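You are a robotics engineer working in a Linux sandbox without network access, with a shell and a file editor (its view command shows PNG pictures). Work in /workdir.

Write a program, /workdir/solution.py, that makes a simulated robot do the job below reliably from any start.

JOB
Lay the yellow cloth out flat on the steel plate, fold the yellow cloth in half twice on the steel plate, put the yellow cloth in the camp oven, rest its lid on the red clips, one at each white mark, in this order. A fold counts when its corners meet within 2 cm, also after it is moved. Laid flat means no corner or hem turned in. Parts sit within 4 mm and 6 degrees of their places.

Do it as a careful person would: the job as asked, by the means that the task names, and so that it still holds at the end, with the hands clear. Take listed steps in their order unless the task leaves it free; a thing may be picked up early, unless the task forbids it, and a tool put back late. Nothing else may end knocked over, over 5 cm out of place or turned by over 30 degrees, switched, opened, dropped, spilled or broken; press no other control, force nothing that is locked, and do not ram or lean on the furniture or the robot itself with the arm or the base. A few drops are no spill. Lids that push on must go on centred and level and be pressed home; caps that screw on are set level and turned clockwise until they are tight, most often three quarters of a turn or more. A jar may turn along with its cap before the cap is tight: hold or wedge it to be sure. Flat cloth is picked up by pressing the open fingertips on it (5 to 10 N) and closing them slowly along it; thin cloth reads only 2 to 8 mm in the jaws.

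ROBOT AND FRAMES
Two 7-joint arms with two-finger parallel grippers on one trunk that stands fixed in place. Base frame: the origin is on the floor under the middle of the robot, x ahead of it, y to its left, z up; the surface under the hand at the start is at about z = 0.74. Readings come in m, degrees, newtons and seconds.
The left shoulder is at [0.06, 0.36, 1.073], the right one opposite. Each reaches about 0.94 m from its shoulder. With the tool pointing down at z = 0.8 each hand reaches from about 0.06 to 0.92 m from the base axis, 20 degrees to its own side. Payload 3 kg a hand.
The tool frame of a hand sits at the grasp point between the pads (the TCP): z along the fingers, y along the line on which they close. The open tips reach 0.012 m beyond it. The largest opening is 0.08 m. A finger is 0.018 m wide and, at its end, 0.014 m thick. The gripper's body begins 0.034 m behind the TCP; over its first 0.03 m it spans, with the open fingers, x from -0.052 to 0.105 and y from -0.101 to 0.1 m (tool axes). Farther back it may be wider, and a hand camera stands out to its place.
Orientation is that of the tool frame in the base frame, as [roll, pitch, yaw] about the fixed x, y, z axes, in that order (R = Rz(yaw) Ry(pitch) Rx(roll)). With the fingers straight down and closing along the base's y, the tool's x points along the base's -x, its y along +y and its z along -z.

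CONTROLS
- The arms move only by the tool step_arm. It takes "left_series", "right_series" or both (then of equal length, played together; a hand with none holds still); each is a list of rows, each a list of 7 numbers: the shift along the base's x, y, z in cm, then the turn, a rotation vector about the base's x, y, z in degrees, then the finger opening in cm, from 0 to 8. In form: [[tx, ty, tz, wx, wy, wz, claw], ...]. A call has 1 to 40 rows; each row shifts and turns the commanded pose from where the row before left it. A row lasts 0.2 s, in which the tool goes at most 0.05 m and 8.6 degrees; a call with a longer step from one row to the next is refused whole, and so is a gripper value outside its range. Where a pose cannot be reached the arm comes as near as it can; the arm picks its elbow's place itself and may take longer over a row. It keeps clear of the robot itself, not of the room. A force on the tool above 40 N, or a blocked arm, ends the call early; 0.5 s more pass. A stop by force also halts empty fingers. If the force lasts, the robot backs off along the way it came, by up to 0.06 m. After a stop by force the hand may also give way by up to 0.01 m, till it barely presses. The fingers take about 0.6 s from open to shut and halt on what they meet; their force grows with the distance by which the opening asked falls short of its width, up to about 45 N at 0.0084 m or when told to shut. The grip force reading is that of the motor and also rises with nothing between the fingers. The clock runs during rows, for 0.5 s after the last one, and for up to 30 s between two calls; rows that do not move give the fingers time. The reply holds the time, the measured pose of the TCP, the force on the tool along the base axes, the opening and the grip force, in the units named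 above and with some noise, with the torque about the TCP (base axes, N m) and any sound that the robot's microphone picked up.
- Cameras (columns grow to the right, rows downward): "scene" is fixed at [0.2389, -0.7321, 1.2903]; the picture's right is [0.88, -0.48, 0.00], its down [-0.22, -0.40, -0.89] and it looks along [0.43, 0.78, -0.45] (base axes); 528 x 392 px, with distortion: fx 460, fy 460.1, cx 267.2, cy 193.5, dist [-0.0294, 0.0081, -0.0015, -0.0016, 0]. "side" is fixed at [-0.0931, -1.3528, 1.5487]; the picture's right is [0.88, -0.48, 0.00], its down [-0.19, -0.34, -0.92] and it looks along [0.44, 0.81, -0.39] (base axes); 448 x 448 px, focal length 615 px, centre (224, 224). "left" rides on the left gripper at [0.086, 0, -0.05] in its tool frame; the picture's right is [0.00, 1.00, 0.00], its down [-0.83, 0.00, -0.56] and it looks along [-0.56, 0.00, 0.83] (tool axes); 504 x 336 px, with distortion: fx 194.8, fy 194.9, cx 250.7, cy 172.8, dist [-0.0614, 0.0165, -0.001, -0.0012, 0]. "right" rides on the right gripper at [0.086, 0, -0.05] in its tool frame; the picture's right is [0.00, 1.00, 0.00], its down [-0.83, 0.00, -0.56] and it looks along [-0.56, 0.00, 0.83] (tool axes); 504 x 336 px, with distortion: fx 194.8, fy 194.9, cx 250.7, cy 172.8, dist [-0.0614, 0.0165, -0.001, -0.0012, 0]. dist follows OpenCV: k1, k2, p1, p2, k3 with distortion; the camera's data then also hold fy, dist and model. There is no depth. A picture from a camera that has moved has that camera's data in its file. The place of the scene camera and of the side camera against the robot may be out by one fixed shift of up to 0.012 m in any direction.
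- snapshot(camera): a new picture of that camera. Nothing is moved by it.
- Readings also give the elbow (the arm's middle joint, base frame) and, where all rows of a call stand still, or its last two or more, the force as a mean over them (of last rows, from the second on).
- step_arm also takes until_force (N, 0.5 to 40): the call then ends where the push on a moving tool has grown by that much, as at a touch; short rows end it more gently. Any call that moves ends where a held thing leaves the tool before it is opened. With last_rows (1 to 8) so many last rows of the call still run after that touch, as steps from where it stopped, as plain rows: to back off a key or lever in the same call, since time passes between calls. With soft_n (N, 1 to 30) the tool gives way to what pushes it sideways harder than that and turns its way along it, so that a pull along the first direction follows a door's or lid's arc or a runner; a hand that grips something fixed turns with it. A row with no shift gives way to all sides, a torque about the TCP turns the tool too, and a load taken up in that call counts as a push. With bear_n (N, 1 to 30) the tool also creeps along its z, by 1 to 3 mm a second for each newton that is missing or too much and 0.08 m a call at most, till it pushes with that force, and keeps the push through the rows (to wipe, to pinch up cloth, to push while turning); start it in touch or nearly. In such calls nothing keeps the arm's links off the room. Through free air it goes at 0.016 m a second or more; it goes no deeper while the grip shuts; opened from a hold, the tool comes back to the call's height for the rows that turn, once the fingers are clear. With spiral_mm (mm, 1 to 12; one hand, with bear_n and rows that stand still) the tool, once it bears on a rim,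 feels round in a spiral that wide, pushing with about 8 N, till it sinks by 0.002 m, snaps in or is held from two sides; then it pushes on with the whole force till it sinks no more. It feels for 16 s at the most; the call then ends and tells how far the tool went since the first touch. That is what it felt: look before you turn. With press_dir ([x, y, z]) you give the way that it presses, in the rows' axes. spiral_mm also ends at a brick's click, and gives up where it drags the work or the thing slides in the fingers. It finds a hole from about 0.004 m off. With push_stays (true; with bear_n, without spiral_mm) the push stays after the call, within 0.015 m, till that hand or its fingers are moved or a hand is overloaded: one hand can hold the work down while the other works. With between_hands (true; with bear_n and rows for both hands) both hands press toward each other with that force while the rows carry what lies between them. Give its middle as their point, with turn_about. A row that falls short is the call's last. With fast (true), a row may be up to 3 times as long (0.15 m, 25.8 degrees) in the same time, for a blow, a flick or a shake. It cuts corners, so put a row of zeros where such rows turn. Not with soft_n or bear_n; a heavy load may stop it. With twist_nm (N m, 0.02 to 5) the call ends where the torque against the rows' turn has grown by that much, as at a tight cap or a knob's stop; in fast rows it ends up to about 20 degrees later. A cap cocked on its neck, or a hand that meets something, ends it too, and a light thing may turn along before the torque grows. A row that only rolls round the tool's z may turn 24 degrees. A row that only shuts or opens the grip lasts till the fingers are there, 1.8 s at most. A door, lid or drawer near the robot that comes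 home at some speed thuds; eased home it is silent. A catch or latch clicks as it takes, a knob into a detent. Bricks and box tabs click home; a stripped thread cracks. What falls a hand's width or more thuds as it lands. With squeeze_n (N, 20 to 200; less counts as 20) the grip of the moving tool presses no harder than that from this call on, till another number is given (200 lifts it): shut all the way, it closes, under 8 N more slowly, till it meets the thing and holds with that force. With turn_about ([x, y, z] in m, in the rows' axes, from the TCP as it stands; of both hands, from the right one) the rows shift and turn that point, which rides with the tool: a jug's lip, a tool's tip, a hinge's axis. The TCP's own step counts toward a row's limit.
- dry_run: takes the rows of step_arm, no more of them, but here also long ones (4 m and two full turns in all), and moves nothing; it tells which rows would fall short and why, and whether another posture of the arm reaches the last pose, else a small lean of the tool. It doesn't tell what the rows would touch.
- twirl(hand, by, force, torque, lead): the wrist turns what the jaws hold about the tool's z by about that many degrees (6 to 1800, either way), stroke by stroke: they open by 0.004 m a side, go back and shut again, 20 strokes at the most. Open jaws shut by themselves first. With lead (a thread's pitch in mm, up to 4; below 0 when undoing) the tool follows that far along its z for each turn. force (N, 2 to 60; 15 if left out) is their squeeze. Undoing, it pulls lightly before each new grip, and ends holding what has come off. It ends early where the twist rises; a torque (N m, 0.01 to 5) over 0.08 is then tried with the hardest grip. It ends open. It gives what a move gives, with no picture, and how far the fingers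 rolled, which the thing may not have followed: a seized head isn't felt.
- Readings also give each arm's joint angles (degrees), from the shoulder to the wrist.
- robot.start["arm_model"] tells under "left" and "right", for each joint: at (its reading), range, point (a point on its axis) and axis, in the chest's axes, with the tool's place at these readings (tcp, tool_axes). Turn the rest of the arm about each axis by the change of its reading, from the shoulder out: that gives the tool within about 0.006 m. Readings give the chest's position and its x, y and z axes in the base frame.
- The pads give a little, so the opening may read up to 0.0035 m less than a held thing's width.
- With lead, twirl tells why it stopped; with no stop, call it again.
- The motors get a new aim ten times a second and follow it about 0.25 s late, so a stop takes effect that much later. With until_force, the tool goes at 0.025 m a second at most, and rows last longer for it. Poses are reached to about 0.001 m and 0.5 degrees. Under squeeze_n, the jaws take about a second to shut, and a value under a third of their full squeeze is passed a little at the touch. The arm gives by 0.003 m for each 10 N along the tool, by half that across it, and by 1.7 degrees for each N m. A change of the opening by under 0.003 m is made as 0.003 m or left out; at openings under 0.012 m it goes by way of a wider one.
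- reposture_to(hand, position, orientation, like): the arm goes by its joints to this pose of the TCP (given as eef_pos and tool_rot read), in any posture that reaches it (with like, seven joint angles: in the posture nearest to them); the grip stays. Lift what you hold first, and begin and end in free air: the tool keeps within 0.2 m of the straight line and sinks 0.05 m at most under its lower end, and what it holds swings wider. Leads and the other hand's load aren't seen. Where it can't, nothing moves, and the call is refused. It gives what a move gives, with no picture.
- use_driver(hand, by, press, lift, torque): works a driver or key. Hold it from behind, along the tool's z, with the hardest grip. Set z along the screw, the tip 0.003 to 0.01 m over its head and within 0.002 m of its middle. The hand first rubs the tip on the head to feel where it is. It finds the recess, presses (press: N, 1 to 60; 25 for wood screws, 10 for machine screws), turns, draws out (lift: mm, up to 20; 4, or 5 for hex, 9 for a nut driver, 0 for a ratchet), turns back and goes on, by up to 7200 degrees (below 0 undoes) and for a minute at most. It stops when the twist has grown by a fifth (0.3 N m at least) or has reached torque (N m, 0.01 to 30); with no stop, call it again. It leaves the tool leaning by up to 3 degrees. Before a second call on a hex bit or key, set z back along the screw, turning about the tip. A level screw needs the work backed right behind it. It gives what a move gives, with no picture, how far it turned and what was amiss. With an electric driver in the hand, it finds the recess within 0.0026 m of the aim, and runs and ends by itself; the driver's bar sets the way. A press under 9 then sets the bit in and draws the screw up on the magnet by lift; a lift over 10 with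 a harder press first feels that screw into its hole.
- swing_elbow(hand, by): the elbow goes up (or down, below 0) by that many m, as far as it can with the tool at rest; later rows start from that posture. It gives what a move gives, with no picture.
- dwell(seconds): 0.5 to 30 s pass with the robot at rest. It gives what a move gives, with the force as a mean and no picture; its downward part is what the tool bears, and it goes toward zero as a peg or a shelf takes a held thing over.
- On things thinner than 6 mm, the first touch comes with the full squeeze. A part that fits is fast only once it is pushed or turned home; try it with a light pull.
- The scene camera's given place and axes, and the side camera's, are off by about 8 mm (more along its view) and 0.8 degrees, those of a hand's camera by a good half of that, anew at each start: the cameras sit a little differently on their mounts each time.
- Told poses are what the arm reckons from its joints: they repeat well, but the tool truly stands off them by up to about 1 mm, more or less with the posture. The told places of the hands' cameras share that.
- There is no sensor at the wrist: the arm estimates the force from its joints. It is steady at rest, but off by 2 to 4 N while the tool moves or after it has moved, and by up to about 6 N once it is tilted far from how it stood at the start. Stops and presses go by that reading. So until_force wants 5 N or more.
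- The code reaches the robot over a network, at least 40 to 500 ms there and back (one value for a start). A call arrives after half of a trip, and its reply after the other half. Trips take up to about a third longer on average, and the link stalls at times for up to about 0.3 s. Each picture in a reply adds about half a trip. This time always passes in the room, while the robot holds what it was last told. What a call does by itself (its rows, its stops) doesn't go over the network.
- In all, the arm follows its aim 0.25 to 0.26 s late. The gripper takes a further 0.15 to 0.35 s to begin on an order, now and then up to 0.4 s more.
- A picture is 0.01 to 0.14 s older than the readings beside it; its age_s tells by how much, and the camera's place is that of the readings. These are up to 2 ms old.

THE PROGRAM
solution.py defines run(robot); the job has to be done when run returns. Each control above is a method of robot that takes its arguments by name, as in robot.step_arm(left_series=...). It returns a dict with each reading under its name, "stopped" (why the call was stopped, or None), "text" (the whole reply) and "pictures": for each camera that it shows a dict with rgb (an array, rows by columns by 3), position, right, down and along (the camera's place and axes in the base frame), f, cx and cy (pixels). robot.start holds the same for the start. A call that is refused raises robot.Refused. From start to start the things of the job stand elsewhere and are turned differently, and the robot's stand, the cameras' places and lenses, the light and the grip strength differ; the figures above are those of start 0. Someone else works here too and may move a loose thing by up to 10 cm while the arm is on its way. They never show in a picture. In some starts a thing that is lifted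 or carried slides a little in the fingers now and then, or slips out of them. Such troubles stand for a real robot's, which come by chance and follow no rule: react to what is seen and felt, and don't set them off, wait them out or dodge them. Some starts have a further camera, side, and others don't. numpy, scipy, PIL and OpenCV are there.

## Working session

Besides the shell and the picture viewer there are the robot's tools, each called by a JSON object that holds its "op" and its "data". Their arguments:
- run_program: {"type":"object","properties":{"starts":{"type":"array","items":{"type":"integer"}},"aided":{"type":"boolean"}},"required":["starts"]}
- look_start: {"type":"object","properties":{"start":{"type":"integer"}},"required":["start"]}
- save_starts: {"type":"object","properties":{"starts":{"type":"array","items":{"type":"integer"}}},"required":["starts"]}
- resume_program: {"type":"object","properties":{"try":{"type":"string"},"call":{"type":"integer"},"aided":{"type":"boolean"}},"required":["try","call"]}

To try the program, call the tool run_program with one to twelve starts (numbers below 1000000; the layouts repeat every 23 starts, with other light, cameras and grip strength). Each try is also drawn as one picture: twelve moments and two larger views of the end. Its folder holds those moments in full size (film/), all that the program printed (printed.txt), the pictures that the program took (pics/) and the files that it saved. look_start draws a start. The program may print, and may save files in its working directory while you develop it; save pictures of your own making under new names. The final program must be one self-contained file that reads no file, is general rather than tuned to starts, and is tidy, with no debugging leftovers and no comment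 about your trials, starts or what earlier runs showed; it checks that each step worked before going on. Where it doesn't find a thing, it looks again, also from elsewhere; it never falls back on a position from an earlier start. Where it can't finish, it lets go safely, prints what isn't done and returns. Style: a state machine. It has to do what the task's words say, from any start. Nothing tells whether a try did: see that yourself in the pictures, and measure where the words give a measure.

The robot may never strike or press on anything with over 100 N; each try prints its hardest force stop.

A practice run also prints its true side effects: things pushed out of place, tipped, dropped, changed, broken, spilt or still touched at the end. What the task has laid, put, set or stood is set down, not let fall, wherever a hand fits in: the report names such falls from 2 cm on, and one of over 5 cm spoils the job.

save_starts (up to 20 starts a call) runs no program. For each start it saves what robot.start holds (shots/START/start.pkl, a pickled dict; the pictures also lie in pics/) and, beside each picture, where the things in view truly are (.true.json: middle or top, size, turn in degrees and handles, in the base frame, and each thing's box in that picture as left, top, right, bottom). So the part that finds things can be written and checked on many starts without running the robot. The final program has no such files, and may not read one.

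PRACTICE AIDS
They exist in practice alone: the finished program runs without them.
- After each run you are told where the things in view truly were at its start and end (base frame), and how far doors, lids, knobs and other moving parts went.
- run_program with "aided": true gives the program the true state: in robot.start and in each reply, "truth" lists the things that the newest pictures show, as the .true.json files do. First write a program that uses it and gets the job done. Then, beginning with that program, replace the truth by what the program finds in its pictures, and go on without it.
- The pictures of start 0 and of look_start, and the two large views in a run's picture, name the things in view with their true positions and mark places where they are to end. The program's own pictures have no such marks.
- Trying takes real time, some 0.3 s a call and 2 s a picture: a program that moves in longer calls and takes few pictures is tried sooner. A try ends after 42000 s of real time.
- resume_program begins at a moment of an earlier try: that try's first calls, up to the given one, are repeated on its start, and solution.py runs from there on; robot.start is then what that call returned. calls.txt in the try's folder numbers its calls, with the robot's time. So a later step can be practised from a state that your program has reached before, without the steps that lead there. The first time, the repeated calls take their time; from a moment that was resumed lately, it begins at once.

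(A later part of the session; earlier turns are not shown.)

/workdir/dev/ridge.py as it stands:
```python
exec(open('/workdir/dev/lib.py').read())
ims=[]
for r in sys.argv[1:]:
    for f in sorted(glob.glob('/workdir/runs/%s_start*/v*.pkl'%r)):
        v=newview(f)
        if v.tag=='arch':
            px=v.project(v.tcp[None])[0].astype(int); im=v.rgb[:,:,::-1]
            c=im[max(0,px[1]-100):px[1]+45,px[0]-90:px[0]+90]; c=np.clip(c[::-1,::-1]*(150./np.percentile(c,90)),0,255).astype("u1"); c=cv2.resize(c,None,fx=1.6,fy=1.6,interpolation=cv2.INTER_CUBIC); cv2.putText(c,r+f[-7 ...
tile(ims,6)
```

View /tmp/c.png

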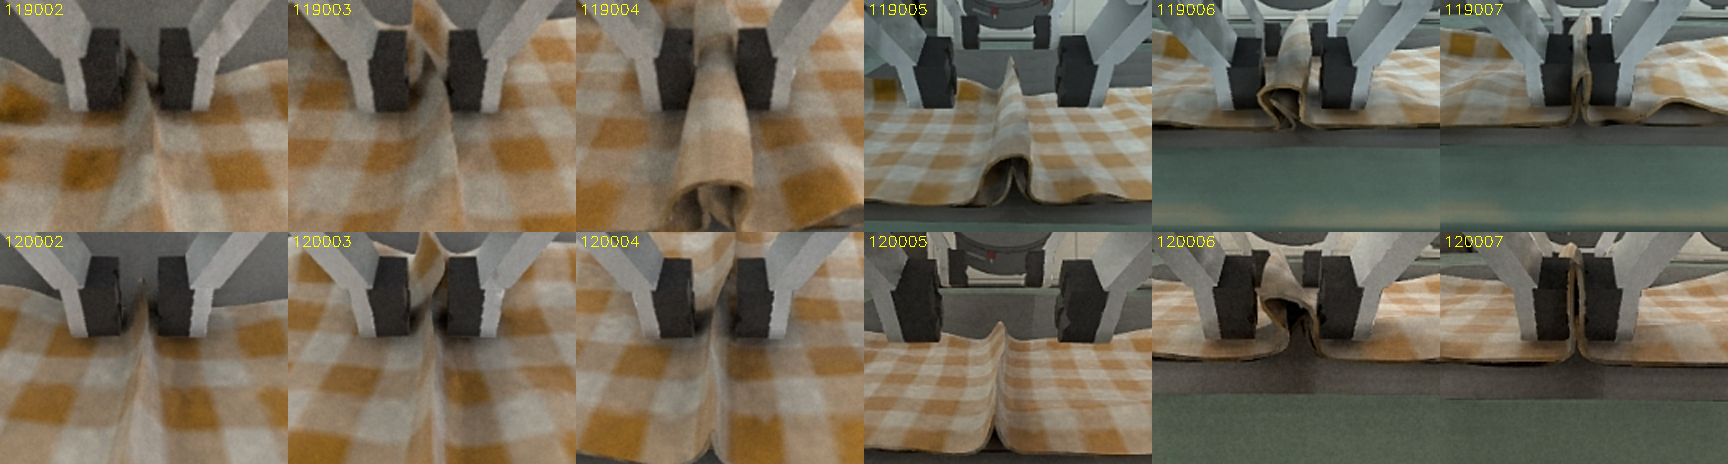

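```bash
cd /workdir/dev; cat > queue.txt <<'E'
dict(s=19,op=2.6,loop=0.013,push=0.03,pre=[(14,3.0,12,1.2),(50,2.4,12,1.2),(86,2.2,12,1.2)],prog=[('l',),('p',3),('u',0.002,None),('c',0,0),('l',)])
dict(s=21,op=2.6,loop=0.013,push=0.03,pre=[(14,3.0,12,1.2),(50,2.4,12,1.2),(86,2.2,12,1.2)],prog=[('l',),('p',3),('u',0.002,None),('c',0,0),('l',)])
dict(s=11,op=2.6,loop=0.013,push=0.03,pre=[(14,3.0,12,1.2),(50,2.4,12,1.2),(86,2.2,12,1.2)],prog=[('l',),('p',3),('u',0.002,None),('c',0,0),('l',)])
E
```

```text
(no output)
```

{"op": "resume_program", "data": {"try": "097_start19", "call": 236, "aided": true}}

```text
start 19: the program ran to its end; ended at 572 s after 58 calls; force stops 0; side effects: none; picture: runs/121_start19/film.png
truly, at the start (base frame, m): yellow cloth middle [0.676, 0.537, 0.759], its own corners [[0.672, 0.545, 0.741], [0.682, 0.451, 0.746], [0.697, 0.455, 0.763], [0.602, 0.611, 0.741]], 29% lying open; steel plate top [0.765, 0.085, 0.74], turned -90.0 degrees; oven top [0.843, -0.197, 0.766], turned -85.0 degrees; camp oven middle [0.843, -0.197, 0.786], turned -85.0 degrees; rim clip middle [0.621, -0.13, 0.76], turned -96.0 degrees; rim clip middle [0.615, -0.184, 0.76], turned -96.0 degrees; rim clip middle [0.609, -0.238, 0.76], turned -96.0 degrees; rim clip middle [0.603, -0.291, 0.76], turned -96.0 degrees; rim clip middle [0.597, -0.345, 0.76], turned -96.0 degrees; camp oven lid middle [0.91, 0.46, 0.766], turned -97.0 degrees; clip board middle [0.609, -0.238, 0.752], turned -96.0 degrees
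truly, at the end (base frame, m): yellow cloth middle [0.646, 0.178, 0.745], its own corners [[0.597, 0.074, 0.742], [0.598, 0.081, 0.741], [0.54, 0.245, 0.741], [0.551, 0.253, 0.743]], 35% lying open; steel plate top [0.765, 0.085, 0.74], turned -90.0 degrees; oven top [0.843, -0.197, 0.766], turned -85.0 degrees; camp oven middle [0.843, -0.197, 0.786], turned -85.0 degrees; rim clip middle [0.621, -0.13, 0.76], turned -96.0 degrees; rim clip middle [0.615, -0.184, 0.76], turned -96.0 degrees; rim clip middle [0.609, -0.238, 0.76], turned -96.0 degrees; rim clip middle [0.603, -0.291, 0.76], turned -96.0 degrees; rim clip middle [0.597, -0.345, 0.76], turned -96.0 degrees; camp oven lid middle [0.91, 0.46, 0.766], turned -97.0 degrees; clip board middle [0.609, -0.238, 0.752], turned -96.0 degrees
p14[0 0 2 4] p50[3 3 2 6] p86[8 6 3 11] c0[13 4 -0 13] w1.9/2.4 hang z[34 -30 -38 34] end(152 187)[185](19 -91 0)(-14 91 1)(-26 84 -1)(21 -84 -1)
```

{"op": "resume_program", "data": {"try": "097_start21", "call": 208, "aided": true}}

```text
start 21: the program ran to its end; ended at 481 s after 58 calls; force stops 0; side effects: none; picture: runs/122_start21/film.png
truly, at the start (base frame, m): yellow cloth middle [0.676, 0.537, 0.759], its own corners [[0.671, 0.546, 0.741], [0.682, 0.451, 0.746], [0.697, 0.456, 0.763], [0.602, 0.611, 0.741]], 29% lying open; steel plate top [0.765, 0.085, 0.74], turned -90.0 degrees; oven top [0.805, -0.227, 0.766], turned -91.0 degrees; camp oven middle [0.805, -0.227, 0.786], turned -91.0 degrees; rim clip middle [0.615, -0.127, 0.76], turned -93.0 degrees; rim clip middle [0.612, -0.181, 0.76], turned -93.0 degrees; rim clip middle [0.609, -0.235, 0.76], turned -93.0 degrees; rim clip middle [0.607, -0.289, 0.76],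 turned -93.0 degrees; rim clip middle [0.604, -0.342, 0.76], turned -93.0 degrees; camp oven lid middle [0.949, 0.467, 0.766], turned -82.0 degrees; clip board middle [0.609, -0.235, 0.752], turned -93.0 degrees
truly, at the end (base frame, m): yellow cloth middle [0.644, 0.189, 0.752], its own corners [[0.579, 0.159, 0.741], [0.563, 0.275, 0.761], [0.544, 0.21, 0.741], [0.59, 0.102, 0.741]], 27% lying open; steel plate top [0.765, 0.085, 0.74], turned -90.0 degrees; oven top [0.805, -0.227, 0.766], turned -91.0 degrees; camp oven middle [0.805, -0.227, 0.786], turned -91.0 degrees; rim clip middle [0.615, -0.127, 0.76], turned -93.0 degrees; rim clip middle [0.612, -0.181, 0.76], turned -93.0 degrees; rim clip middle [0.609, -0.235, 0.76], turned -93.0 degrees; rim clip middle [0.607, -0.289, 0.76], turned -93.0 degrees; rim clip middle [0.604, -0.342, 0.76], turned -93.0 degrees; camp oven lid middle [0.949, 0.467, 0.766], turned -82.0 degrees; clip board middle [0.609, -0.235, 0.752], turned -93.0 degrees
p14[6 -1 1 1] p50[10 2 5 5] p86[11 3 5 5] c0[7 -0 3 3] w2.0/0.0 hang z[15 -28 6 6] end(151 145)[176](-4 -58 0)(-9 59 0)(6 -1 0)(6 -1 0)
```

{"op": "resume_program", "data": {"try": "097_start11", "call": 186, "aided": true}}

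```text
start 11: the program ran to its end; ended at 413 s after 58 calls; force stops 0; side effects: none; picture: runs/123_start11/film.png
truly, at the start (base frame, m): yellow cloth middle [0.676, 0.537, 0.759], its own corners [[0.672, 0.545, 0.741], [0.682, 0.451, 0.746], [0.697, 0.455, 0.763], [0.602, 0.611, 0.741]], 29% lying open; steel plate top [0.765, 0.085, 0.74], turned -90.0 degrees; oven top [0.811, -0.261, 0.766], turned -90.0 degrees; camp oven middle [0.811, -0.261, 0.786], turned -90.0 degrees; rim clip middle [0.617, -0.127, 0.76], turned -97.0 degrees; rim clip middle [0.61, -0.181, 0.76], turned -97.0 degrees; rim clip middle [0.603, -0.234, 0.76], turned -97.0 degrees; rim clip middle [0.596, -0.288, 0.76], turned -97.0 degrees; rim clip middle [0.589, -0.342, 0.76], turned -97.0 degrees; camp oven lid middle [0.919, 0.459, 0.766], turned -94.0 degrees; clip board middle [0.603, -0.234, 0.752], turned -97.0 degrees
truly, at the end (base frame, m): yellow cloth middle [0.655, 0.119, 0.743], its own corners [[0.592, -0.015, 0.741], [0.593, 0.256, 0.741], [0.591, 0.257, 0.743], [0.591, -0.017, 0.746]], 48% lying open; steel plate top [0.765, 0.085, 0.74], turned -90.0 degrees; oven top [0.811, -0.261, 0.766], turned -90.0 degrees; camp oven middle [0.811, -0.261, 0.786], turned -90.0 degrees; rim clip middle [0.617, -0.127, 0.76], turned -97.0 degrees; rim clip middle [0.61, -0.181, 0.76], turned -97.0 degrees; rim clip middle [0.603, -0.234, 0.76], turned -97.0 degrees; rim clip middle [0.596, -0.288, 0.76], turned -97.0 degrees; rim clip middle [0.589, -0.342, 0.76], turned -97.0 degrees; camp oven lid middle [0.919, 0.459, 0.766], turned -94.0 degrees; clip board middle [0.603, -0.234, 0.752], turned -97.0 degrees
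p14[4 4 2 2] p50[7 7 4 5] p86[8 8 4 5] c0[6 7 -4 -3] w0.0/0.0 hang z[0 -2 -2 3] end(137 277)[274](-3 137 0)(-1 136 -2)(2 -135 -2)(1 -137 3)
```

```bash
cd /workdir/dev; sed -i 's/tile(ims,6)/tile(ims,5)/' ridge.py; python3 ridge.py 121 122 123
```

```text
(no output)
```

View /tmp/c.png

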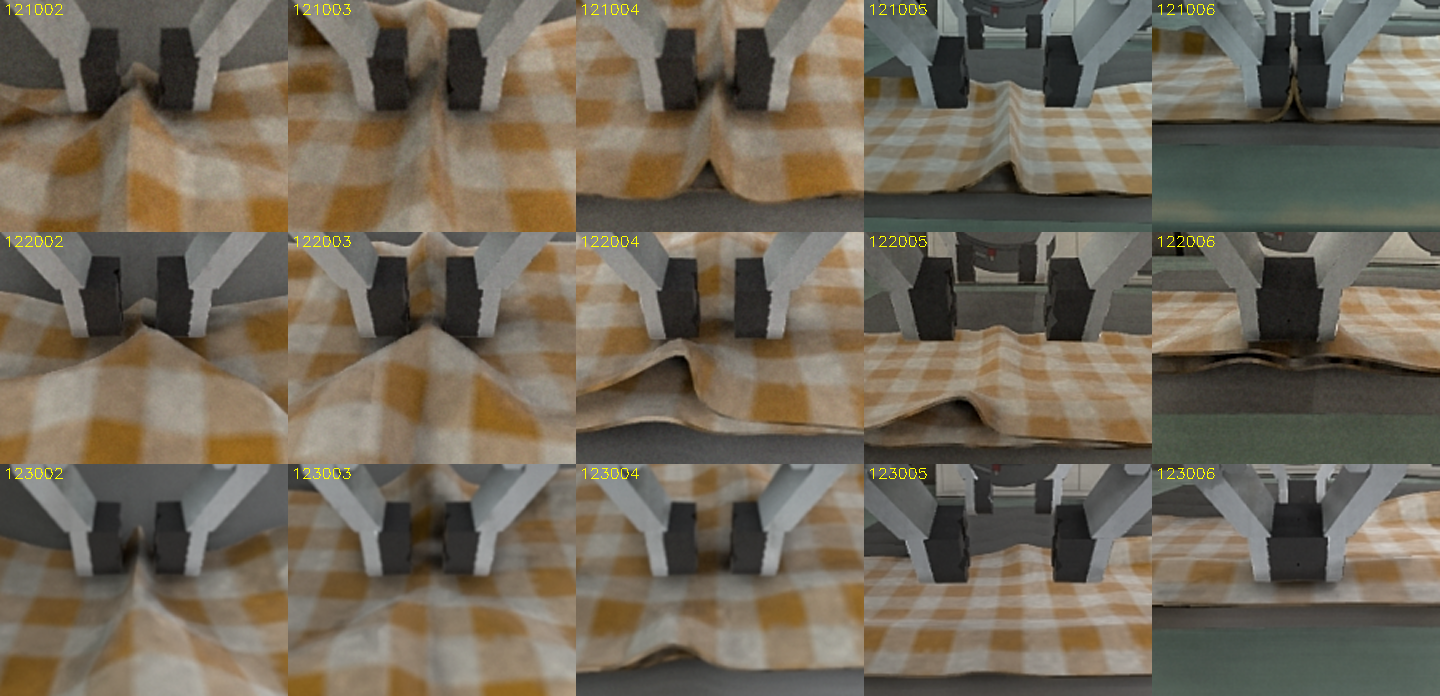

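```bash
cd /workdir/dev; wc src/*; cat src/10_base.py src/60_arms.py
```

```text
  104   410  3081 src/10_base.py
  119   742  5838 src/20_view.py
  108   611  4992 src/30_plate.py
  231  1450 11966 src/40_cloth.py
  165  1018  7656 src/50_oven.py
  168   902  8018 src/60_arms.py
  333  2097 18635 src/70_laundry.py
  196  1186  9945 src/75_fitter.py
  435  2271 20777 src/80_job.py
 1859 10687 90908 total
"""Store a camp oven: spread and fold the cloth, put it in the oven, set the clips, rest the lid on them.

The job is a state machine (class Job). Everything is found in the pictures of the two hand
cameras, which are first calibrated on the edges of the steel plate. Lengths are in metres,
angles in degrees, finger openings in centimetres, all in the base frame.
"""
from collections import Counter
from contextlib import suppress
from dataclasses import dataclass
from itertools import product

import cv2
import numpy as np
from scipy import ndimage
from scipy.optimize import least_squares
from scipy.spatial.transform import Rotation

HANDS = ('left', 'right')
SIDE = {'left': 1, 'right': -1}
SHOULDER = {hand: np.array([0.06, 0.36 * SIDE[hand]]) for hand in HANDS}
SURFACE_Z = 0.74                # rough height of the table, refined by the calibration
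PLUMB_REACH = 0.78              # from a shoulder, with the fingers straight down
TIP = 0.012                     # fingertips beyond the TCP
UP = np.array([0.0, 0.0, 1.0])


class Trouble(Exception):
    """A step did not work out."""


class Slipped(Trouble):
    """A hand lost what it held."""


class Unseen(Trouble):
    """A thing is not in the picture."""


class Unreachable(Trouble):
    """An arm fell short of a pose."""


# ---------------------------------------------------------------- geometry

def unit(angle):
    return np.array([np.cos(np.radians(angle)), np.sin(np.radians(angle))])


def heading(v):
    return float(np.degrees(np.arctan2(v[1], v[0])))


def wrap(angle, period=360.0):
    return (angle + period / 2) % period - period / 2


def length(v):
    return float(np.linalg.norm(v))


def at(xy, z):
    """Points in the plane, given a height."""
    xy = np.asarray(xy, float)[..., :2]
    return np.concatenate([xy, np.broadcast_to(np.asarray(z, float)[..., None], xy.shape[:-1] + (1,))], -1)


def ring(centre, radius, angles):
    """Points at these headings round a centre."""
    return centre + np.asarray(radius)[..., None] * np.moveaxis(unit(np.asarray(angles)), 0, -1)


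def spin(axis, angle):
    return Rotation.from_rotvec(np.asarray(axis, float) * angle, degrees=True).as_matrix()


def tipped(toward, angle):
    """The turn that swings downward fingers toward a heading."""
    return spin(at(unit(toward - 90), 0), angle)


def tool(yaw=0.0, lean=0.0):
    """Fingers down with the camera on the side opposite to yaw; lean swings the fingers toward yaw."""
    return tipped(yaw, lean) @ spin(UP, yaw) @ np.diag([-1.0, 1.0, -1.0])


def fit_line(points):
    """Middle and direction of the line through points."""
    middle = points.mean(0)
    return middle, np.linalg.svd(points - middle, full_matrices=False)[2][0]


def crossing(a, u, b, v):
    """Where the lines a + s u and b + t v meet."""
    return a + u * np.linalg.solve(np.array([u, -v]).T, b - a)[0]


def disc(radius):
    return cv2.getStructuringElement(cv2.MORPH_ELLIPSE, (2 * radius + 1, 2 * radius + 1))


def box_corners(x, y, z):
    return np.array([[a, b, c] for a in x for b in y for c in z])


# ---------------------------------------------------------------- the arms

@dataclass
class Pose:
    """Where a hand is to go; whatever is None stays as it is."""
    place: object = None
    axes: object = None
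    opening: float = None


def attitude(hand, axes):
    """The tool's tilt (a level rotation vector) and its yaw, the latter within the range of that wrist."""
    normal = np.cross(-UP, axes[:, 2])
    tilt = normal / max(length(normal), 1e-9) * np.degrees(np.arctan2(length(normal), -axes[2, 2]))
    middle = -63.0 * SIDE[hand]
    return np.r_[tilt[:2], middle + wrap(heading(-spin(tilt, -1) @ axes[:, 0]) - middle)]


def cramped(hand, place, axes):
    """Whether a hand points outward close to its shoulder: unless the elbow is swung out, the wrist may flip there."""
    arm = place[:2] - SHOULDER[hand]
    return length(arm) < 0.71 and axes[:2, 2] @ unit(heading(arm)) > 0.35


class Arms:
    """The two arms: their last readings, their moves and their cameras."""

    def __init__(self, robot):
        self.robot, self.state = robot, robot.start
        self.opening = {hand: min(8.0, round(100 * self.width(hand), 1)) for hand in HANDS}
        self.mounts = {hand: np.zeros(6) for hand in HANDS}
        self.table = dict.fromkeys(HANDS)
        self.knocks = 0

    def tcp(self, hand):
        return np.array(self.state[hand + '_eef_pos'])

    def axes(self, hand):
        return Rotation.from_euler('xyz', self.state[hand + '_tool_rot'], degrees=True).as_matrix()

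    def width(self, hand):
        return self.state[hand + '_grip_width']

    def force(self, hand):
        return np.array(self.state[hand + '_force'])

    def look(self, hand):
        picture = self.robot.snapshot(camera=hand)['pictures'][hand]
        view = View(picture, self.tcp(hand), self.axes(hand), self.width(hand), self.mounts[hand], self.table[hand])
        self.table[hand] = view.table
        return view

    def rows(self, ways, step, turn):
        """Rows for straight moves through ways, each of which gives some hands a Pose."""
        hands = [hand for hand in HANDS if any(hand in way for way in ways)]
        now = {h: np.r_[self.tcp(h), attitude(h, self.axes(h)), self.opening[h]] for h in hands}
        tracks = {h: [now[h]] for h in hands}
        for way in ways:
            goal = {h: now[h].copy() for h in hands}
            for h, pose in way.items():
                if pose.place is not None:
                    goal[h][:3] = pose.place
                if pose.axes is not None:
                    goal[h][3:6] = attitude(h, pose.axes)
                if pose.opening is not None:
                    goal[h][6] = pose.opening
            gaps = [goal[h] - now[h] for h in hands]
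            count = int(max(max(length(g[:3]) / step, (length(g[3:5]) + abs(g[5])) / turn) for g in gaps)) + 1
            for h in hands:
                tracks[h] += list(np.linspace(now[h], goal[h], count + 1)[1:])
            now = goal
        series = {}
        for h in hands:
            track = np.array(tracks[h])
            turns = (Rotation.from_rotvec(at(track[:, 3:5], 0), degrees=True)
                     * Rotation.from_rotvec(track[:, 5:6] * UP, degrees=True))
            series[h] = np.c_[100 * np.diff(track[:, :3], axis=0),
                              (turns[1:] * turns[:-1].inv()).as_rotvec(degrees=True), track[1:, 6]].tolist()
        return series

    def play(self, series, **options):
        """Run rows. Returns whether a touch ended them; any other stop is trouble."""
        for first in range(0, max(map(len, series.values())), 40):
            part = {hand: rows[first:first + 40] for hand, rows in series.items()}
            self.state = self.robot.step_arm(**{hand + '_series': rows for hand, rows in part.items()}, **options)
            self.opening.update({hand: rows[-1][6] for hand, rows in part.items()})
            stopped = self.state['stopped']
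            if stopped and 'left the tool' in stopped:
                raise Slipped('a hand lost its hold')
            if stopped and 'until_force' in options:
                return True
            if stopped:
                self.knocks += 1
                raise Trouble('a move was stopped: ' + stopped)
            if 'out of reach' in self.state['text']:
                raise Unreachable('a pose is out of reach')
        return False

    def move(self, *ways, step=0.045, turn=8.0, **options):
        return self.play(self.rows(ways, step, turn), **options)

    def travel(self, way):
        """Go through free air to poses; on the way each arm turns, high up, into a plain posture with its elbow out."""
        def station(hand, place, axes):
            arm = place[:2] - SHOULDER[hand]
            reach = np.clip(length(arm), 0.65 if cramped(hand, place, axes) else 0.56, 0.7)
            return at(SHOULDER[hand] + reach * unit(heading(arm)), max(place[2], SURFACE_Z + 0.24))

        self.rise(way, SURFACE_Z + 0.14)
        self.move({hand: Pose(station(hand, self.tcp(hand), self.axes(hand)), None, pose.opening) for hand, pose in way.items()})
        for hand, pose in way.items():
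            self.reposture(hand, station(hand, pose.place, pose.axes), pose.axes)
        self.move(way)

    def wing(self, hand, axes, opening):
        """Go to a pose ahead of the shoulder and swing the elbow out, ready for cramped poses."""
        self.travel({hand: Pose(at(SHOULDER[hand] + 0.65 * unit(-9 * SIDE[hand]), SURFACE_Z + 0.25), axes, opening)})
        self.state = self.robot.swing_elbow(hand=hand, by=-0.05)

    def reposture(self, hand, place, axes):
        inward = -SIDE[hand] * heading(place[:2] - SHOULDER[hand])
        roll = inward + SIDE[hand] * attitude(hand, axes)[2]
        out = float(np.interp(roll, (-205, -185, 85, 100), (55, 15, 15, 0)))
        for like in ({'like': [inward - out, 20, out, 110, 0, 50, float(np.clip(roll, -200, 112))]}, {}):
            try:
                self.state = self.robot.reposture_to(
                    hand=hand, position=place.tolist(),
                    orientation=Rotation.from_matrix(axes).as_euler('xyz', degrees=True).tolist(), **like)
                return
            except self.robot.Refused:
                log('REFUSED', self.state[hand + '_joint angles'])
                continue
        self.move({hand: Pose(place, axes)})

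    def arrive(self, *ways, within=0.002, **options):
        """Move, then take out what is left of the distance to the last way."""
        self.move(*ways, {hand: Pose() for hand in ways[-1]}, **options)
        for _ in range(3):
            gaps = {hand: pose.place - self.tcp(hand) for hand, pose in ways[-1].items()}
            if all(length(gap) < within for gap in gaps.values()):
                return
            self.move({hand: Pose(self.tcp(hand) + gap * (1 if length(gap) > 0.003 else 0.6), ways[-1][hand].axes)
                       for hand, gap in gaps.items()})

    def work(self, hands, openings, shift=(0, 0, 0), **options):
        """Rows that run through finger openings, all with the same shift of the hands."""
        rows = [[*(100 * np.asarray(shift, float)), 0, 0, 0, opening] for opening in openings]
        return self.play({hand: rows for hand in hands}, **options)

    def shut(self, hands, **options):
        """Close the fingers fully; a soft thing that gives way in them can end a call early."""
        for _ in range(4):
            with suppress(Slipped):
                return self.work(hands, [0, 0], **options)

    def holds(self, hand):
        return self.opening[hand] == 0 and self.width(hand) > 0.0008

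    def rise(self, hands, z):
        """Lift hands straight up to at least a height."""
        low = {hand: Pose(at(self.tcp(hand), z)) for hand in hands if self.tcp(hand)[2] < z - 0.005}
        if low:
            with suppress(Unreachable):
                self.move(low)
        if any(self.tcp(hand)[2] < z - 0.04 for hand in low):
            raise Unreachable('a hand does not get clear')
```

```bash
cd /workdir/dev; cat src/70_laundry.py
```

```text
# ---------------------------------------------------------------- handling the cloth

STRIP_HOME = (-0.113, 0.04)     # the place on the plate of the cloth folded once
NARROW = 0.15                   # closer together than this, both hands turn their cameras outward


class Laundry:
    """What the hands do to the cloth. Places are given in the plate's axes u and v."""

    def __init__(self, arms, plate):
        self.arms, self.plate = arms, plate
        self.obstacles = []     # centre and radius of what the right hand has to keep clear of
        self.outward = False    # whether the right hand's camera points away from the left hand

    def spot(self, u, v, height):
        return at(self.plate.point(u, v), self.plate.z + height)

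    def aside(self, hand):
        return Pose(self.spot(-0.2, -0.03 + 0.33 * SIDE[hand], 0.25))

    def pair(self, middle, spacing, yaw=0.0, pitch=0.0, roll=0.0, opening=None):
        """Both hands side by side across the heading yaw, their fingers closing along it; roll lowers the left one."""
        swing = tipped(yaw, pitch) @ tipped(yaw - 90, roll)
        across = swing @ at(unit(yaw + 90), 0) * spacing / 2
        if self.outward:
            lean = np.interp(spacing, (CLOSEST, 0.105, NARROW), (20, 13, 10))
            right = tool(yaw + 90, np.interp(spacing, (0.13, NARROW), (20, 10)))
        else:
            lean = np.interp(spacing, (NARROW, 0.18), (15, 10))
            right = tool(yaw - 90, -lean)
        return {'left': Pose(middle + across, swing @ tool(yaw - 90, lean), opening),
                'right': Pose(middle - across, swing @ right, opening)}

    def see(self, around=None):
        """Look down on the cloth, by default on the plate."""
        around = self.plate.point(-0.02, 0.04) if around is None else around
        arm = around - [0.125, 0] - SHOULDER['left']
        place = SHOULDER['left'] + arm * np.clip(length(arm), 0.5, 0.78) / length(arm)
        self.arms.rise(HANDS, self.plate.z + 0.1)
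        self.arms.move({'right': self.aside('right'), 'left': Pose(at(self.arms.tcp('left'), self.plate.z + 0.14))})
        self.arms.travel({'left': Pose(at(place, self.plate.z + 0.275), tool(-179, -34), 8)})
        self.arms.move({'left': Pose()}, {'left': Pose()})
        return Cloth(self.arms.look('left'), around, 0.28, self.plate)

    def approach(self, hand, pose):
        """Bring one hand to just over a pose, with the other one out of its way."""
        other = HANDS[hand == 'left']
        self.arms.move({other: self.aside(other)})
        self.arms.travel({hand: Pose(at(pose.place, self.plate.z + 0.14), pose.axes, pose.opening)})
        self.arms.arrive({hand: Pose(at(pose.place, self.plate.z + 0.045), pose.axes)})

    def approach_pair(self, middle, spacing, yaw, opening):
        """Bring both hands to just over a pair of points; sharp angles are taken only low down, where the arms clear each other."""
        def way(height, spacing, yaw):
            return self.pair(at(middle, self.plate.z + height), spacing, yaw, opening=opening)

        mild = max(yaw, -45)
        start = way(0.22, spacing, mild)
        for hand, pose in start.items():
            pose.place = self.spot(-0.12, 0.02 + 0.17 * SIDE[hand], 0.22)
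        self.arms.travel(start)
        self.arms.move(way(0.15, spacing + 0.04, mild), way(0.13, spacing, mild), way(0.11, spacing, yaw))
        self.arms.arrive(way(0.045, spacing, yaw))

    def press(self, hands, force):
        arms = self.arms
        high = {hand: Pose(at(arms.tcp(hand), self.plate.z + 0.018)) for hand in hands if arms.tcp(hand)[2] > self.plate.z + 0.02}
        if high:
            arms.move(high, step=0.02)
        arms.work(hands, [arms.opening[hands[0]]] * 4, bear_n=force)

    def pinch(self, hands, drift=None, force=7):
        """Press open fingers on the cloth and close them; with drift, the finger on that side stays where it is."""
        arms, shift = self.arms, (0, 0, 0) if drift is None else at(drift * 0.0025, 0)
        self.press(hands, force)
        for _ in range(4):
            widest = 100 * max(arms.width(hand) for hand in hands)
            with suppress(Slipped):
                arms.work(hands, [*np.arange(widest - 0.5, 0.2, -0.5), 0], shift, bear_n=force)
                break
        arms.shut(hands, bear_n=force)
        self.check_hold(hands)

    def check_hold(self, hands):
        if not all(self.arms.holds(hand) for hand in hands):
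            raise Slipped('the cloth is not in the fingers')

    def let_go(self, hands, shift):
        self.arms.work(hands, [1, 2, 3, 4, 5, 5], shift)

    def put_down(self):
        """Lower onto the plate whatever hangs from the hands, and open them."""
        arms, plate = self.arms, self.plate
        hands = [hand for hand in HANDS if arms.holds(hand)]
        if hands:
            middle = np.mean([arms.tcp(hand) for hand in hands], 0)
            if middle[2] > plate.z + 0.04 or plate.local(middle)[0] < plate.brink + 0.02:
                v = 0.04 if 'left' in hands else -0.03
                path = (at(middle, max(middle[2], plate.z + 0.24)), self.spot(-0.15, v, 0.26), self.spot(-0.075, v, 0.06))
                with suppress(Trouble):
                    for hand in set(HANDS) - set(hands):
                        arms.move({hand: Pose(arms.tcp(hand) + 0.04 * UP, opening=4)}, {hand: self.aside(hand)})
                for point in path:
                    shift = point - np.mean([arms.tcp(hand) for hand in hands], 0)
                    with suppress(Trouble):
                        arms.move({hand: Pose(arms.tcp(hand) + shift) for hand in hands}, step=0.03)
        with suppress(Trouble):
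            self.let_go(HANDS, (0, 0, 0.003))

    def slide(self, grip, goal, turn):
        """Press the left hand's open fingers on the cloth at grip, carry that point to goal and turn it."""
        start = min(-15, 45 - abs(turn) / 2) - turn / 2
        self.approach('left', Pose(grip, tool(start), 8))
        self.press(('left',), 6)
        goal = at(goal, self.arms.tcp('left')[2])
        self.arms.move({'left': Pose(goal, tool(start + np.clip(turn, -60, 60)))}, {'left': Pose(goal, tool(start + turn))},
                       step=0.008, turn=4, bear_n=6)

    def corner_heights(self, box):
        """How high each corner stands, from how its outline shifts between two views to either side of this one."""
        arms, middle, aside, tips = self.arms, self.arms.tcp('left'), 0.13, []
        for side in (1, -1):
            arms.move({'left': Pose(middle + at(side * aside * unit(self.plate.yaw + 90), 0))}, {'left': Pose()}, {'left': Pose()})
            view = arms.look('left')
            outline = Cloth(view, box.centre, 0.2, self.plate).outline
            tips.append([((outline - box.centre) @ box.diagonal(k)).max() for k in range(4)])
        return np.subtract(*tips) * (-1, -1, 1, 1) * (view.place[2] - self.plate.z) / (np.sqrt(2) * aside)

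    def iron(self, corner, outward):
        """Brush a raised corner outward with the shut left fingers, just clear of the cloth, and press it down."""
        arms, arm = self.arms, corner - SHOULDER['left']
        yaw = heading(arm) + (90 if heading(arm) > -12 and length(arm) > 0.72 else -90)
        axes = tipped(heading(arm), np.interp(length(arm), (0.77, 0.85), (0, 18))) @ tool(yaw)

        def tips(inside):
            return corner - inside * outward - TIP * axes[:2, 2]

        self.approach('left', Pose(tips(0.06), axes, 0))
        self.press(('left',), 4)
        clear = arms.tcp('left')[2] + 0.004
        arms.move({'left': Pose(at(arms.tcp('left'), clear))}, {'left': Pose(at(tips(0.014), clear))}, step=0.008)
        with suppress(Unreachable):
            arms.work(('left',), [0] * 5, bear_n=8)

    def hang_by_one(self, place, inward):
        """Pick the cloth up at one point and draw it onto the plate over the table's edge."""
        arms, edge, lane = self.arms, self.plate.brink, 0.065
        arm = place - SHOULDER['left']
        if length(arm) < PLUMB_REACH:
            yaw = -63 + wrap(heading(inward) + 90 + 63, 180)
            side = np.sign(unit(yaw - 90) @ inward)
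            self.approach('left', Pose(place, tool(yaw), 4))
            self.pinch(('left',), inward)
        else:
            side = 1
            self.approach('left', Pose(place, tool(heading(arm), 30), 4))
            self.pinch(('left',))
        axes, v = tool(self.plate.yaw - 90 * side), self.plate.local(place)[1]
        arms.move({'left': Pose(at(arms.tcp('left'), self.plate.z + 0.16))},
                  {'left': Pose(self.spot(edge + 0.06, 0.85 * v, 0.34))},
                  {'left': Pose(self.spot(edge + 0.06, 0.35 * v + 0.65 * lane, 0.34), axes)}, step=0.04)
        arms.work(('left',), [0] * 2)
        if arms.width('left') < 0.0015:
            raise Slipped('too little of the cloth is in the fingers')
        arms.move(*[{'left': Pose(self.spot(edge + u, lane, height))}
                    for u, height in ((-0.08, 0.33), (-0.08, 0.26), (-0.05, 0.16), (0.05, 0.1), (0.23, 0.05))],
                  {'left': Pose(self.spot(edge + 0.31, lane, 0.035), tipped(self.plate.yaw, 15) @ axes)}, step=0.035)
        self.let_go(('left',), (0, 0, 0.003))

    def turns_outward(self, grips):
        return grips.spacing < NARROW or wrap(grips.yaw - self.plate.yaw) < -8

    def can_take(self, grips, spare=0.0):
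        """Whether both hands get at these grips on the plate, with so much to spare."""
        yaw, outward = wrap(grips.yaw - self.plate.yaw), self.turns_outward(grips)
        left, right = grips.points
        bulk = [right + (0.12 if outward else 0.04) * unit(grips.yaw - 90), right + 0.09 * unit(grips.yaw)]
        room = all(length(point - centre) > radius + spare for point in bulk for centre, radius in self.obstacles)
        reach = all(length(point - SHOULDER[hand]) < PLUMB_REACH - 0.01 - spare for hand, point in zip(HANDS, grips.points))
        on_plate = all(u > 0.018 + spare - self.plate.half[0] and abs(v) < self.plate.half[1] - 0.018 - spare
                       for u, v in self.plate.local([left, right]))
        return room and reach and on_plate and -65 + 400 * spare < yaw < (5 if outward else 25) - 400 * spare

    def way_to_take(self, cloth, grips):
        """The least shift and turn of the cloth about its middle after which the grips can be taken; None if there is none."""
        def cost(move):
            return np.hypot(*move[:2]) + 0.0012 * abs(move[2])

        steps = np.arange(-0.12, 0.121, 0.015)
        for u, v, turn in sorted(product(steps, steps, range(-60, 61, 6)), key=cost):
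            shift = self.plate.point(u, v) - self.plate.centre
            if self.can_take(grips.moved(cloth.centre, shift, turn), 0.014):
                return shift, turn
        return None

    def take_hem(self, grips):
        """Pinch a hem with both hands, lift it and pull it taut; returns the hands' spacing."""
        arms = self.arms
        self.outward = self.turns_outward(grips)
        self.approach_pair(grips.middle, grips.spacing, grips.yaw, 4)
        self.pinch(HANDS, unit(grips.yaw))
        middle = (arms.tcp('left') + arms.tcp('right')) / 2
        spacing = grips.spacing + 0.002
        high = self.spot(-0.14, 0.04, 0.22)
        arms.move(self.pair(at(middle, self.plate.z + 0.08), spacing, grips.yaw), self.pair(high, spacing, self.plate.yaw), step=0.03)
        widest = CLOTH - np.maximum(grips.margins, 0.035).sum()
        if widest > spacing + 0.005:
            arms.move(self.pair(high, widest, self.plate.yaw), step=0.002, until_force=5)
            spacing = length(arms.tcp('left') - arms.tcp('right')) - 0.003
        self.check_hold(HANDS)
        return spacing

    def lane(self, overhang, spacing):
        """The v along which to carry a hem, so that the cloth lands on the plate and the right hand has room."""
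        return max(0.02 - overhang, spacing / 2 - (0.005 if self.outward else 0.09))

    def draw_over_edge(self, spacing, overhang):
        """Hang the cloth beyond the table's edge and draw it onto the plate; its far hem comes to lie nearest."""
        def way(u, height, pitch=0, roll=0, yaw=0):
            return self.pair(self.spot(self.plate.brink + u, v, height), spacing, self.plate.yaw + yaw, pitch, roll)

        v, roll = self.lane(overhang, spacing), np.clip(200 * overhang, -15, 15)
        self.arms.move(way(0.05, 0.28, 0, roll), way(-0.05, 0.29, 0, roll), way(-0.06, 0.18, 0, roll), step=0.04)
        self.check_hold(HANDS)
        self.arms.move(way(0.01, 0.13, 0, roll), way(0.14, 0.08, 5, roll / 2), way(0.21, 0.05, 15, 0, -4),
                       way(0.25, 0.034, 25, 0, -8), step=0.03)
        self.let_go(HANDS, (0, 0, 0.002))

    def lay_out(self, spacing, overhang):
        """Lift the cloth by its hem over the far side of the plate and lay it down toward the robot."""
        def way(u, height, pitch=0):
            return self.pair(self.spot(u, v, height), spacing, self.plate.yaw, pitch)

        arms, v = self.arms, self.lane(overhang, spacing)
        arms.move(way(-0.04, 0.25, 15), way(0.04, 0.275, 35), way(0.085, 0.27, 45), step=0.04)
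        arms.move(way(0.1, 0.26, 50), step=0.007)
        arms.work(HANDS, [0] * 3)
        self.check_hold(HANDS)
        arms.move(way(0.095, 0.245, 50), way(0.035, 0.21, 35), step=0.02)
        arms.move(way(-0.045, 0.13, 15), way(-0.115, 0.06), way(-0.142, 0.04), way(-0.145, 0.019), step=0.03)
        arms.work(HANDS, [0] * 2, bear_n=3)
        arms.work(HANDS, np.arange(0.7, 4.8, 0.5), at(-0.0027 * unit(self.plate.yaw), 0), bear_n=3)

    def fold_square(self, box):
        """Halve the flat cloth; the crease comes to lie on the far side."""
        self.outward = False
        self.approach_pair(box.centre, 0.2, box.yaw, VAR['op1'])
        self.pinch(HANDS, force=VAR['F1'])
        self.lay_halves(box.centre, box.yaw, 0.2, VAR['op1'] / 200, self.plate.point(*STRIP_HOME), self.plate.yaw, VAR['push1'])

    def fold_strip(self, box):
        arms, spacing, ahead = self.arms, VAR['sp'], unit(box.yaw)
        middle = box.centre + (box.size[0] / 2 - VAR['edge'] - spacing / 2) * ahead
        self.outward = True
        self.approach_pair(middle, spacing, box.yaw - 90, VAR['op'])
        if VAR['mode'] == 'H':
            self.press(HANDS, 3)
            arms.move({'right': Pose(arms.tcp('right') + VAR['hover'] * UP)})
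            self.pinch(('left',))
            left, right = arms.tcp('left'), arms.tcp('right')
            arms.move({'left': Pose(left + at(VAR['draw'] * ahead, 0.004)), 'right': Pose(right + at(VAR['draw'] * ahead, 0))},
                      {'left': Pose(left + at(VAR['draw'] * ahead, VAR['lift']))}, step=0.005)
            self.pinch(('right',), force=VAR['F'])
        else:
            self.pinch(HANDS, force=VAR['F'])
        self.lay_halves(middle, box.yaw - 90, spacing, VAR['op'] / 200, self.plate.point(-0.105, 0.055), self.plate.yaw - 3, VAR['push'])

    def lay_halves(self, middle, across, spacing, loop, goal, yaw, push):
        """Lift the cloth, held loop below the line that halves it, so that its halves hang side by side.

        Then draw them onto the plate over the table's edge, toward the heading yaw, till they lie round goal.
        """
        def way(ahead, height, pitch=0):
            return self.pair(at(goal + ahead * unit(yaw), self.plate.z + height), spacing, yaw, pitch)

        arms = self.arms
        PIC(self, 'pinch')
        arms.move(self.pair(at(middle, self.plate.z + 0.11), spacing, across),
                  self.pair(at(middle, self.plate.z + 0.145), spacing, max(across, -65)), way(0, 0.17), step=0.02)
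        edge = (self.plate.brink - self.plate.local(goal)[0]) / np.cos(np.radians(yaw - self.plate.yaw))
        self.check_hold(HANDS)
        PIC(self, 'hang')
        arms.move(way(edge - 0.055, 0.165), way(edge - 0.055, 0.06), step=0.025)
        crease = CLOTH / 4 - loop
        arms.move(way(edge + 0.03, 0.05), way(crease - 0.022, 0.04, 5), way(crease, 0.026, 5), step=0.02)
        PIC(self, 'laid')
        arms.work(HANDS, [1, 2, 3, 3])
        arms.move(way(crease + push, 0.028, 5), way(crease + push, 0.05, 5), step=0.012)

    def push_back(self, crease, v, goal):
        """Push the folded cloth toward the robot by its crease, from the u crease to the u goal."""
        arms = self.arms
        self.approach('left', Pose(self.plate.point(crease + 0.025, v), tool(self.plate.yaw), 7))
        self.press(('left',), 3)
        arms.move({'left': Pose(at(self.plate.point(goal + 0.007, v), arms.tcp('left')[2]))}, step=0.008, bear_n=3)
        clear = arms.tcp('left') + 0.004 * UP
        arms.move({'left': Pose(clear)}, *[{'left': Pose(clear + at(0.012 * unit(self.plate.yaw), rise))} for rise in (0, 0.05)])

    def take_overhang(self, v):
        """Take all layers by their faces where they stand out over the table's edge, and lift the cloth."""
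        def tips(u, height, tilt, opening=None):
            axes = tipped(self.plate.yaw, tilt) @ tool(self.plate.yaw + 90)
            return {'right': Pose(self.spot(self.plate.brink + u, v, height) - TIP * axes[:, 2], axes, opening)}

        arms = self.arms
        arms.move({'left': self.aside('left')})
        arms.travel(tips(0.02, 0.15, 0, 7))
        arms.move(tips(-0.02, 0.07, 50), tips(-0.035, 0.003, 50), step=0.03)
        arms.arrive(tips(0.012, 0.001, 50), step=0.012)
        with suppress(Slipped):
            arms.move(tips(-0.003, 0.005, 50, 0), step=0.002)
        arms.shut(('right',))
        if arms.width('right') < 0.002:
            raise Slipped('not all layers of the cloth are in the fingers')
        arms.move(tips(0.02, 0.065, 38), tips(0.06, 0.13, 15), tips(0.09, 0.18, 0), step=0.015, turn=5)
        self.check_hold(('right',))

    def lay_in(self, oven):
        """Draw the hanging cloth over the rim and onto the oven's floor."""
        arms, across = self.arms, heading(oven.centre - SHOULDER['right']) - 78

        def way(ahead, height):
            return {'right': Pose(at(oven.centre + ahead * unit(across), self.plate.z + RIM_TOP + height), tool(across + 270))}

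        arms.move(way(-0.19, 0.1), way(-0.18, 0.075), step=0.015, turn=5)
        self.check_hold(('right',))
        arms.move(way(-0.11, 0.05), way(-0.03, 0.003), way(0.01, -0.02), way(0.055, -0.026), step=0.012)
        arms.work(('right',), [1, 2, 3, 4, 4])
        arms.rise(('right',), self.plate.z + RIM_TOP + 0.1)


VAR = dict(op1=3.5, F1=7, push1=0.028, mode='P', op=6.0, F=10, push=0.028, hover=0.003, lift=0.012, draw=0.028, edge=0.007, sp=0.112)
```

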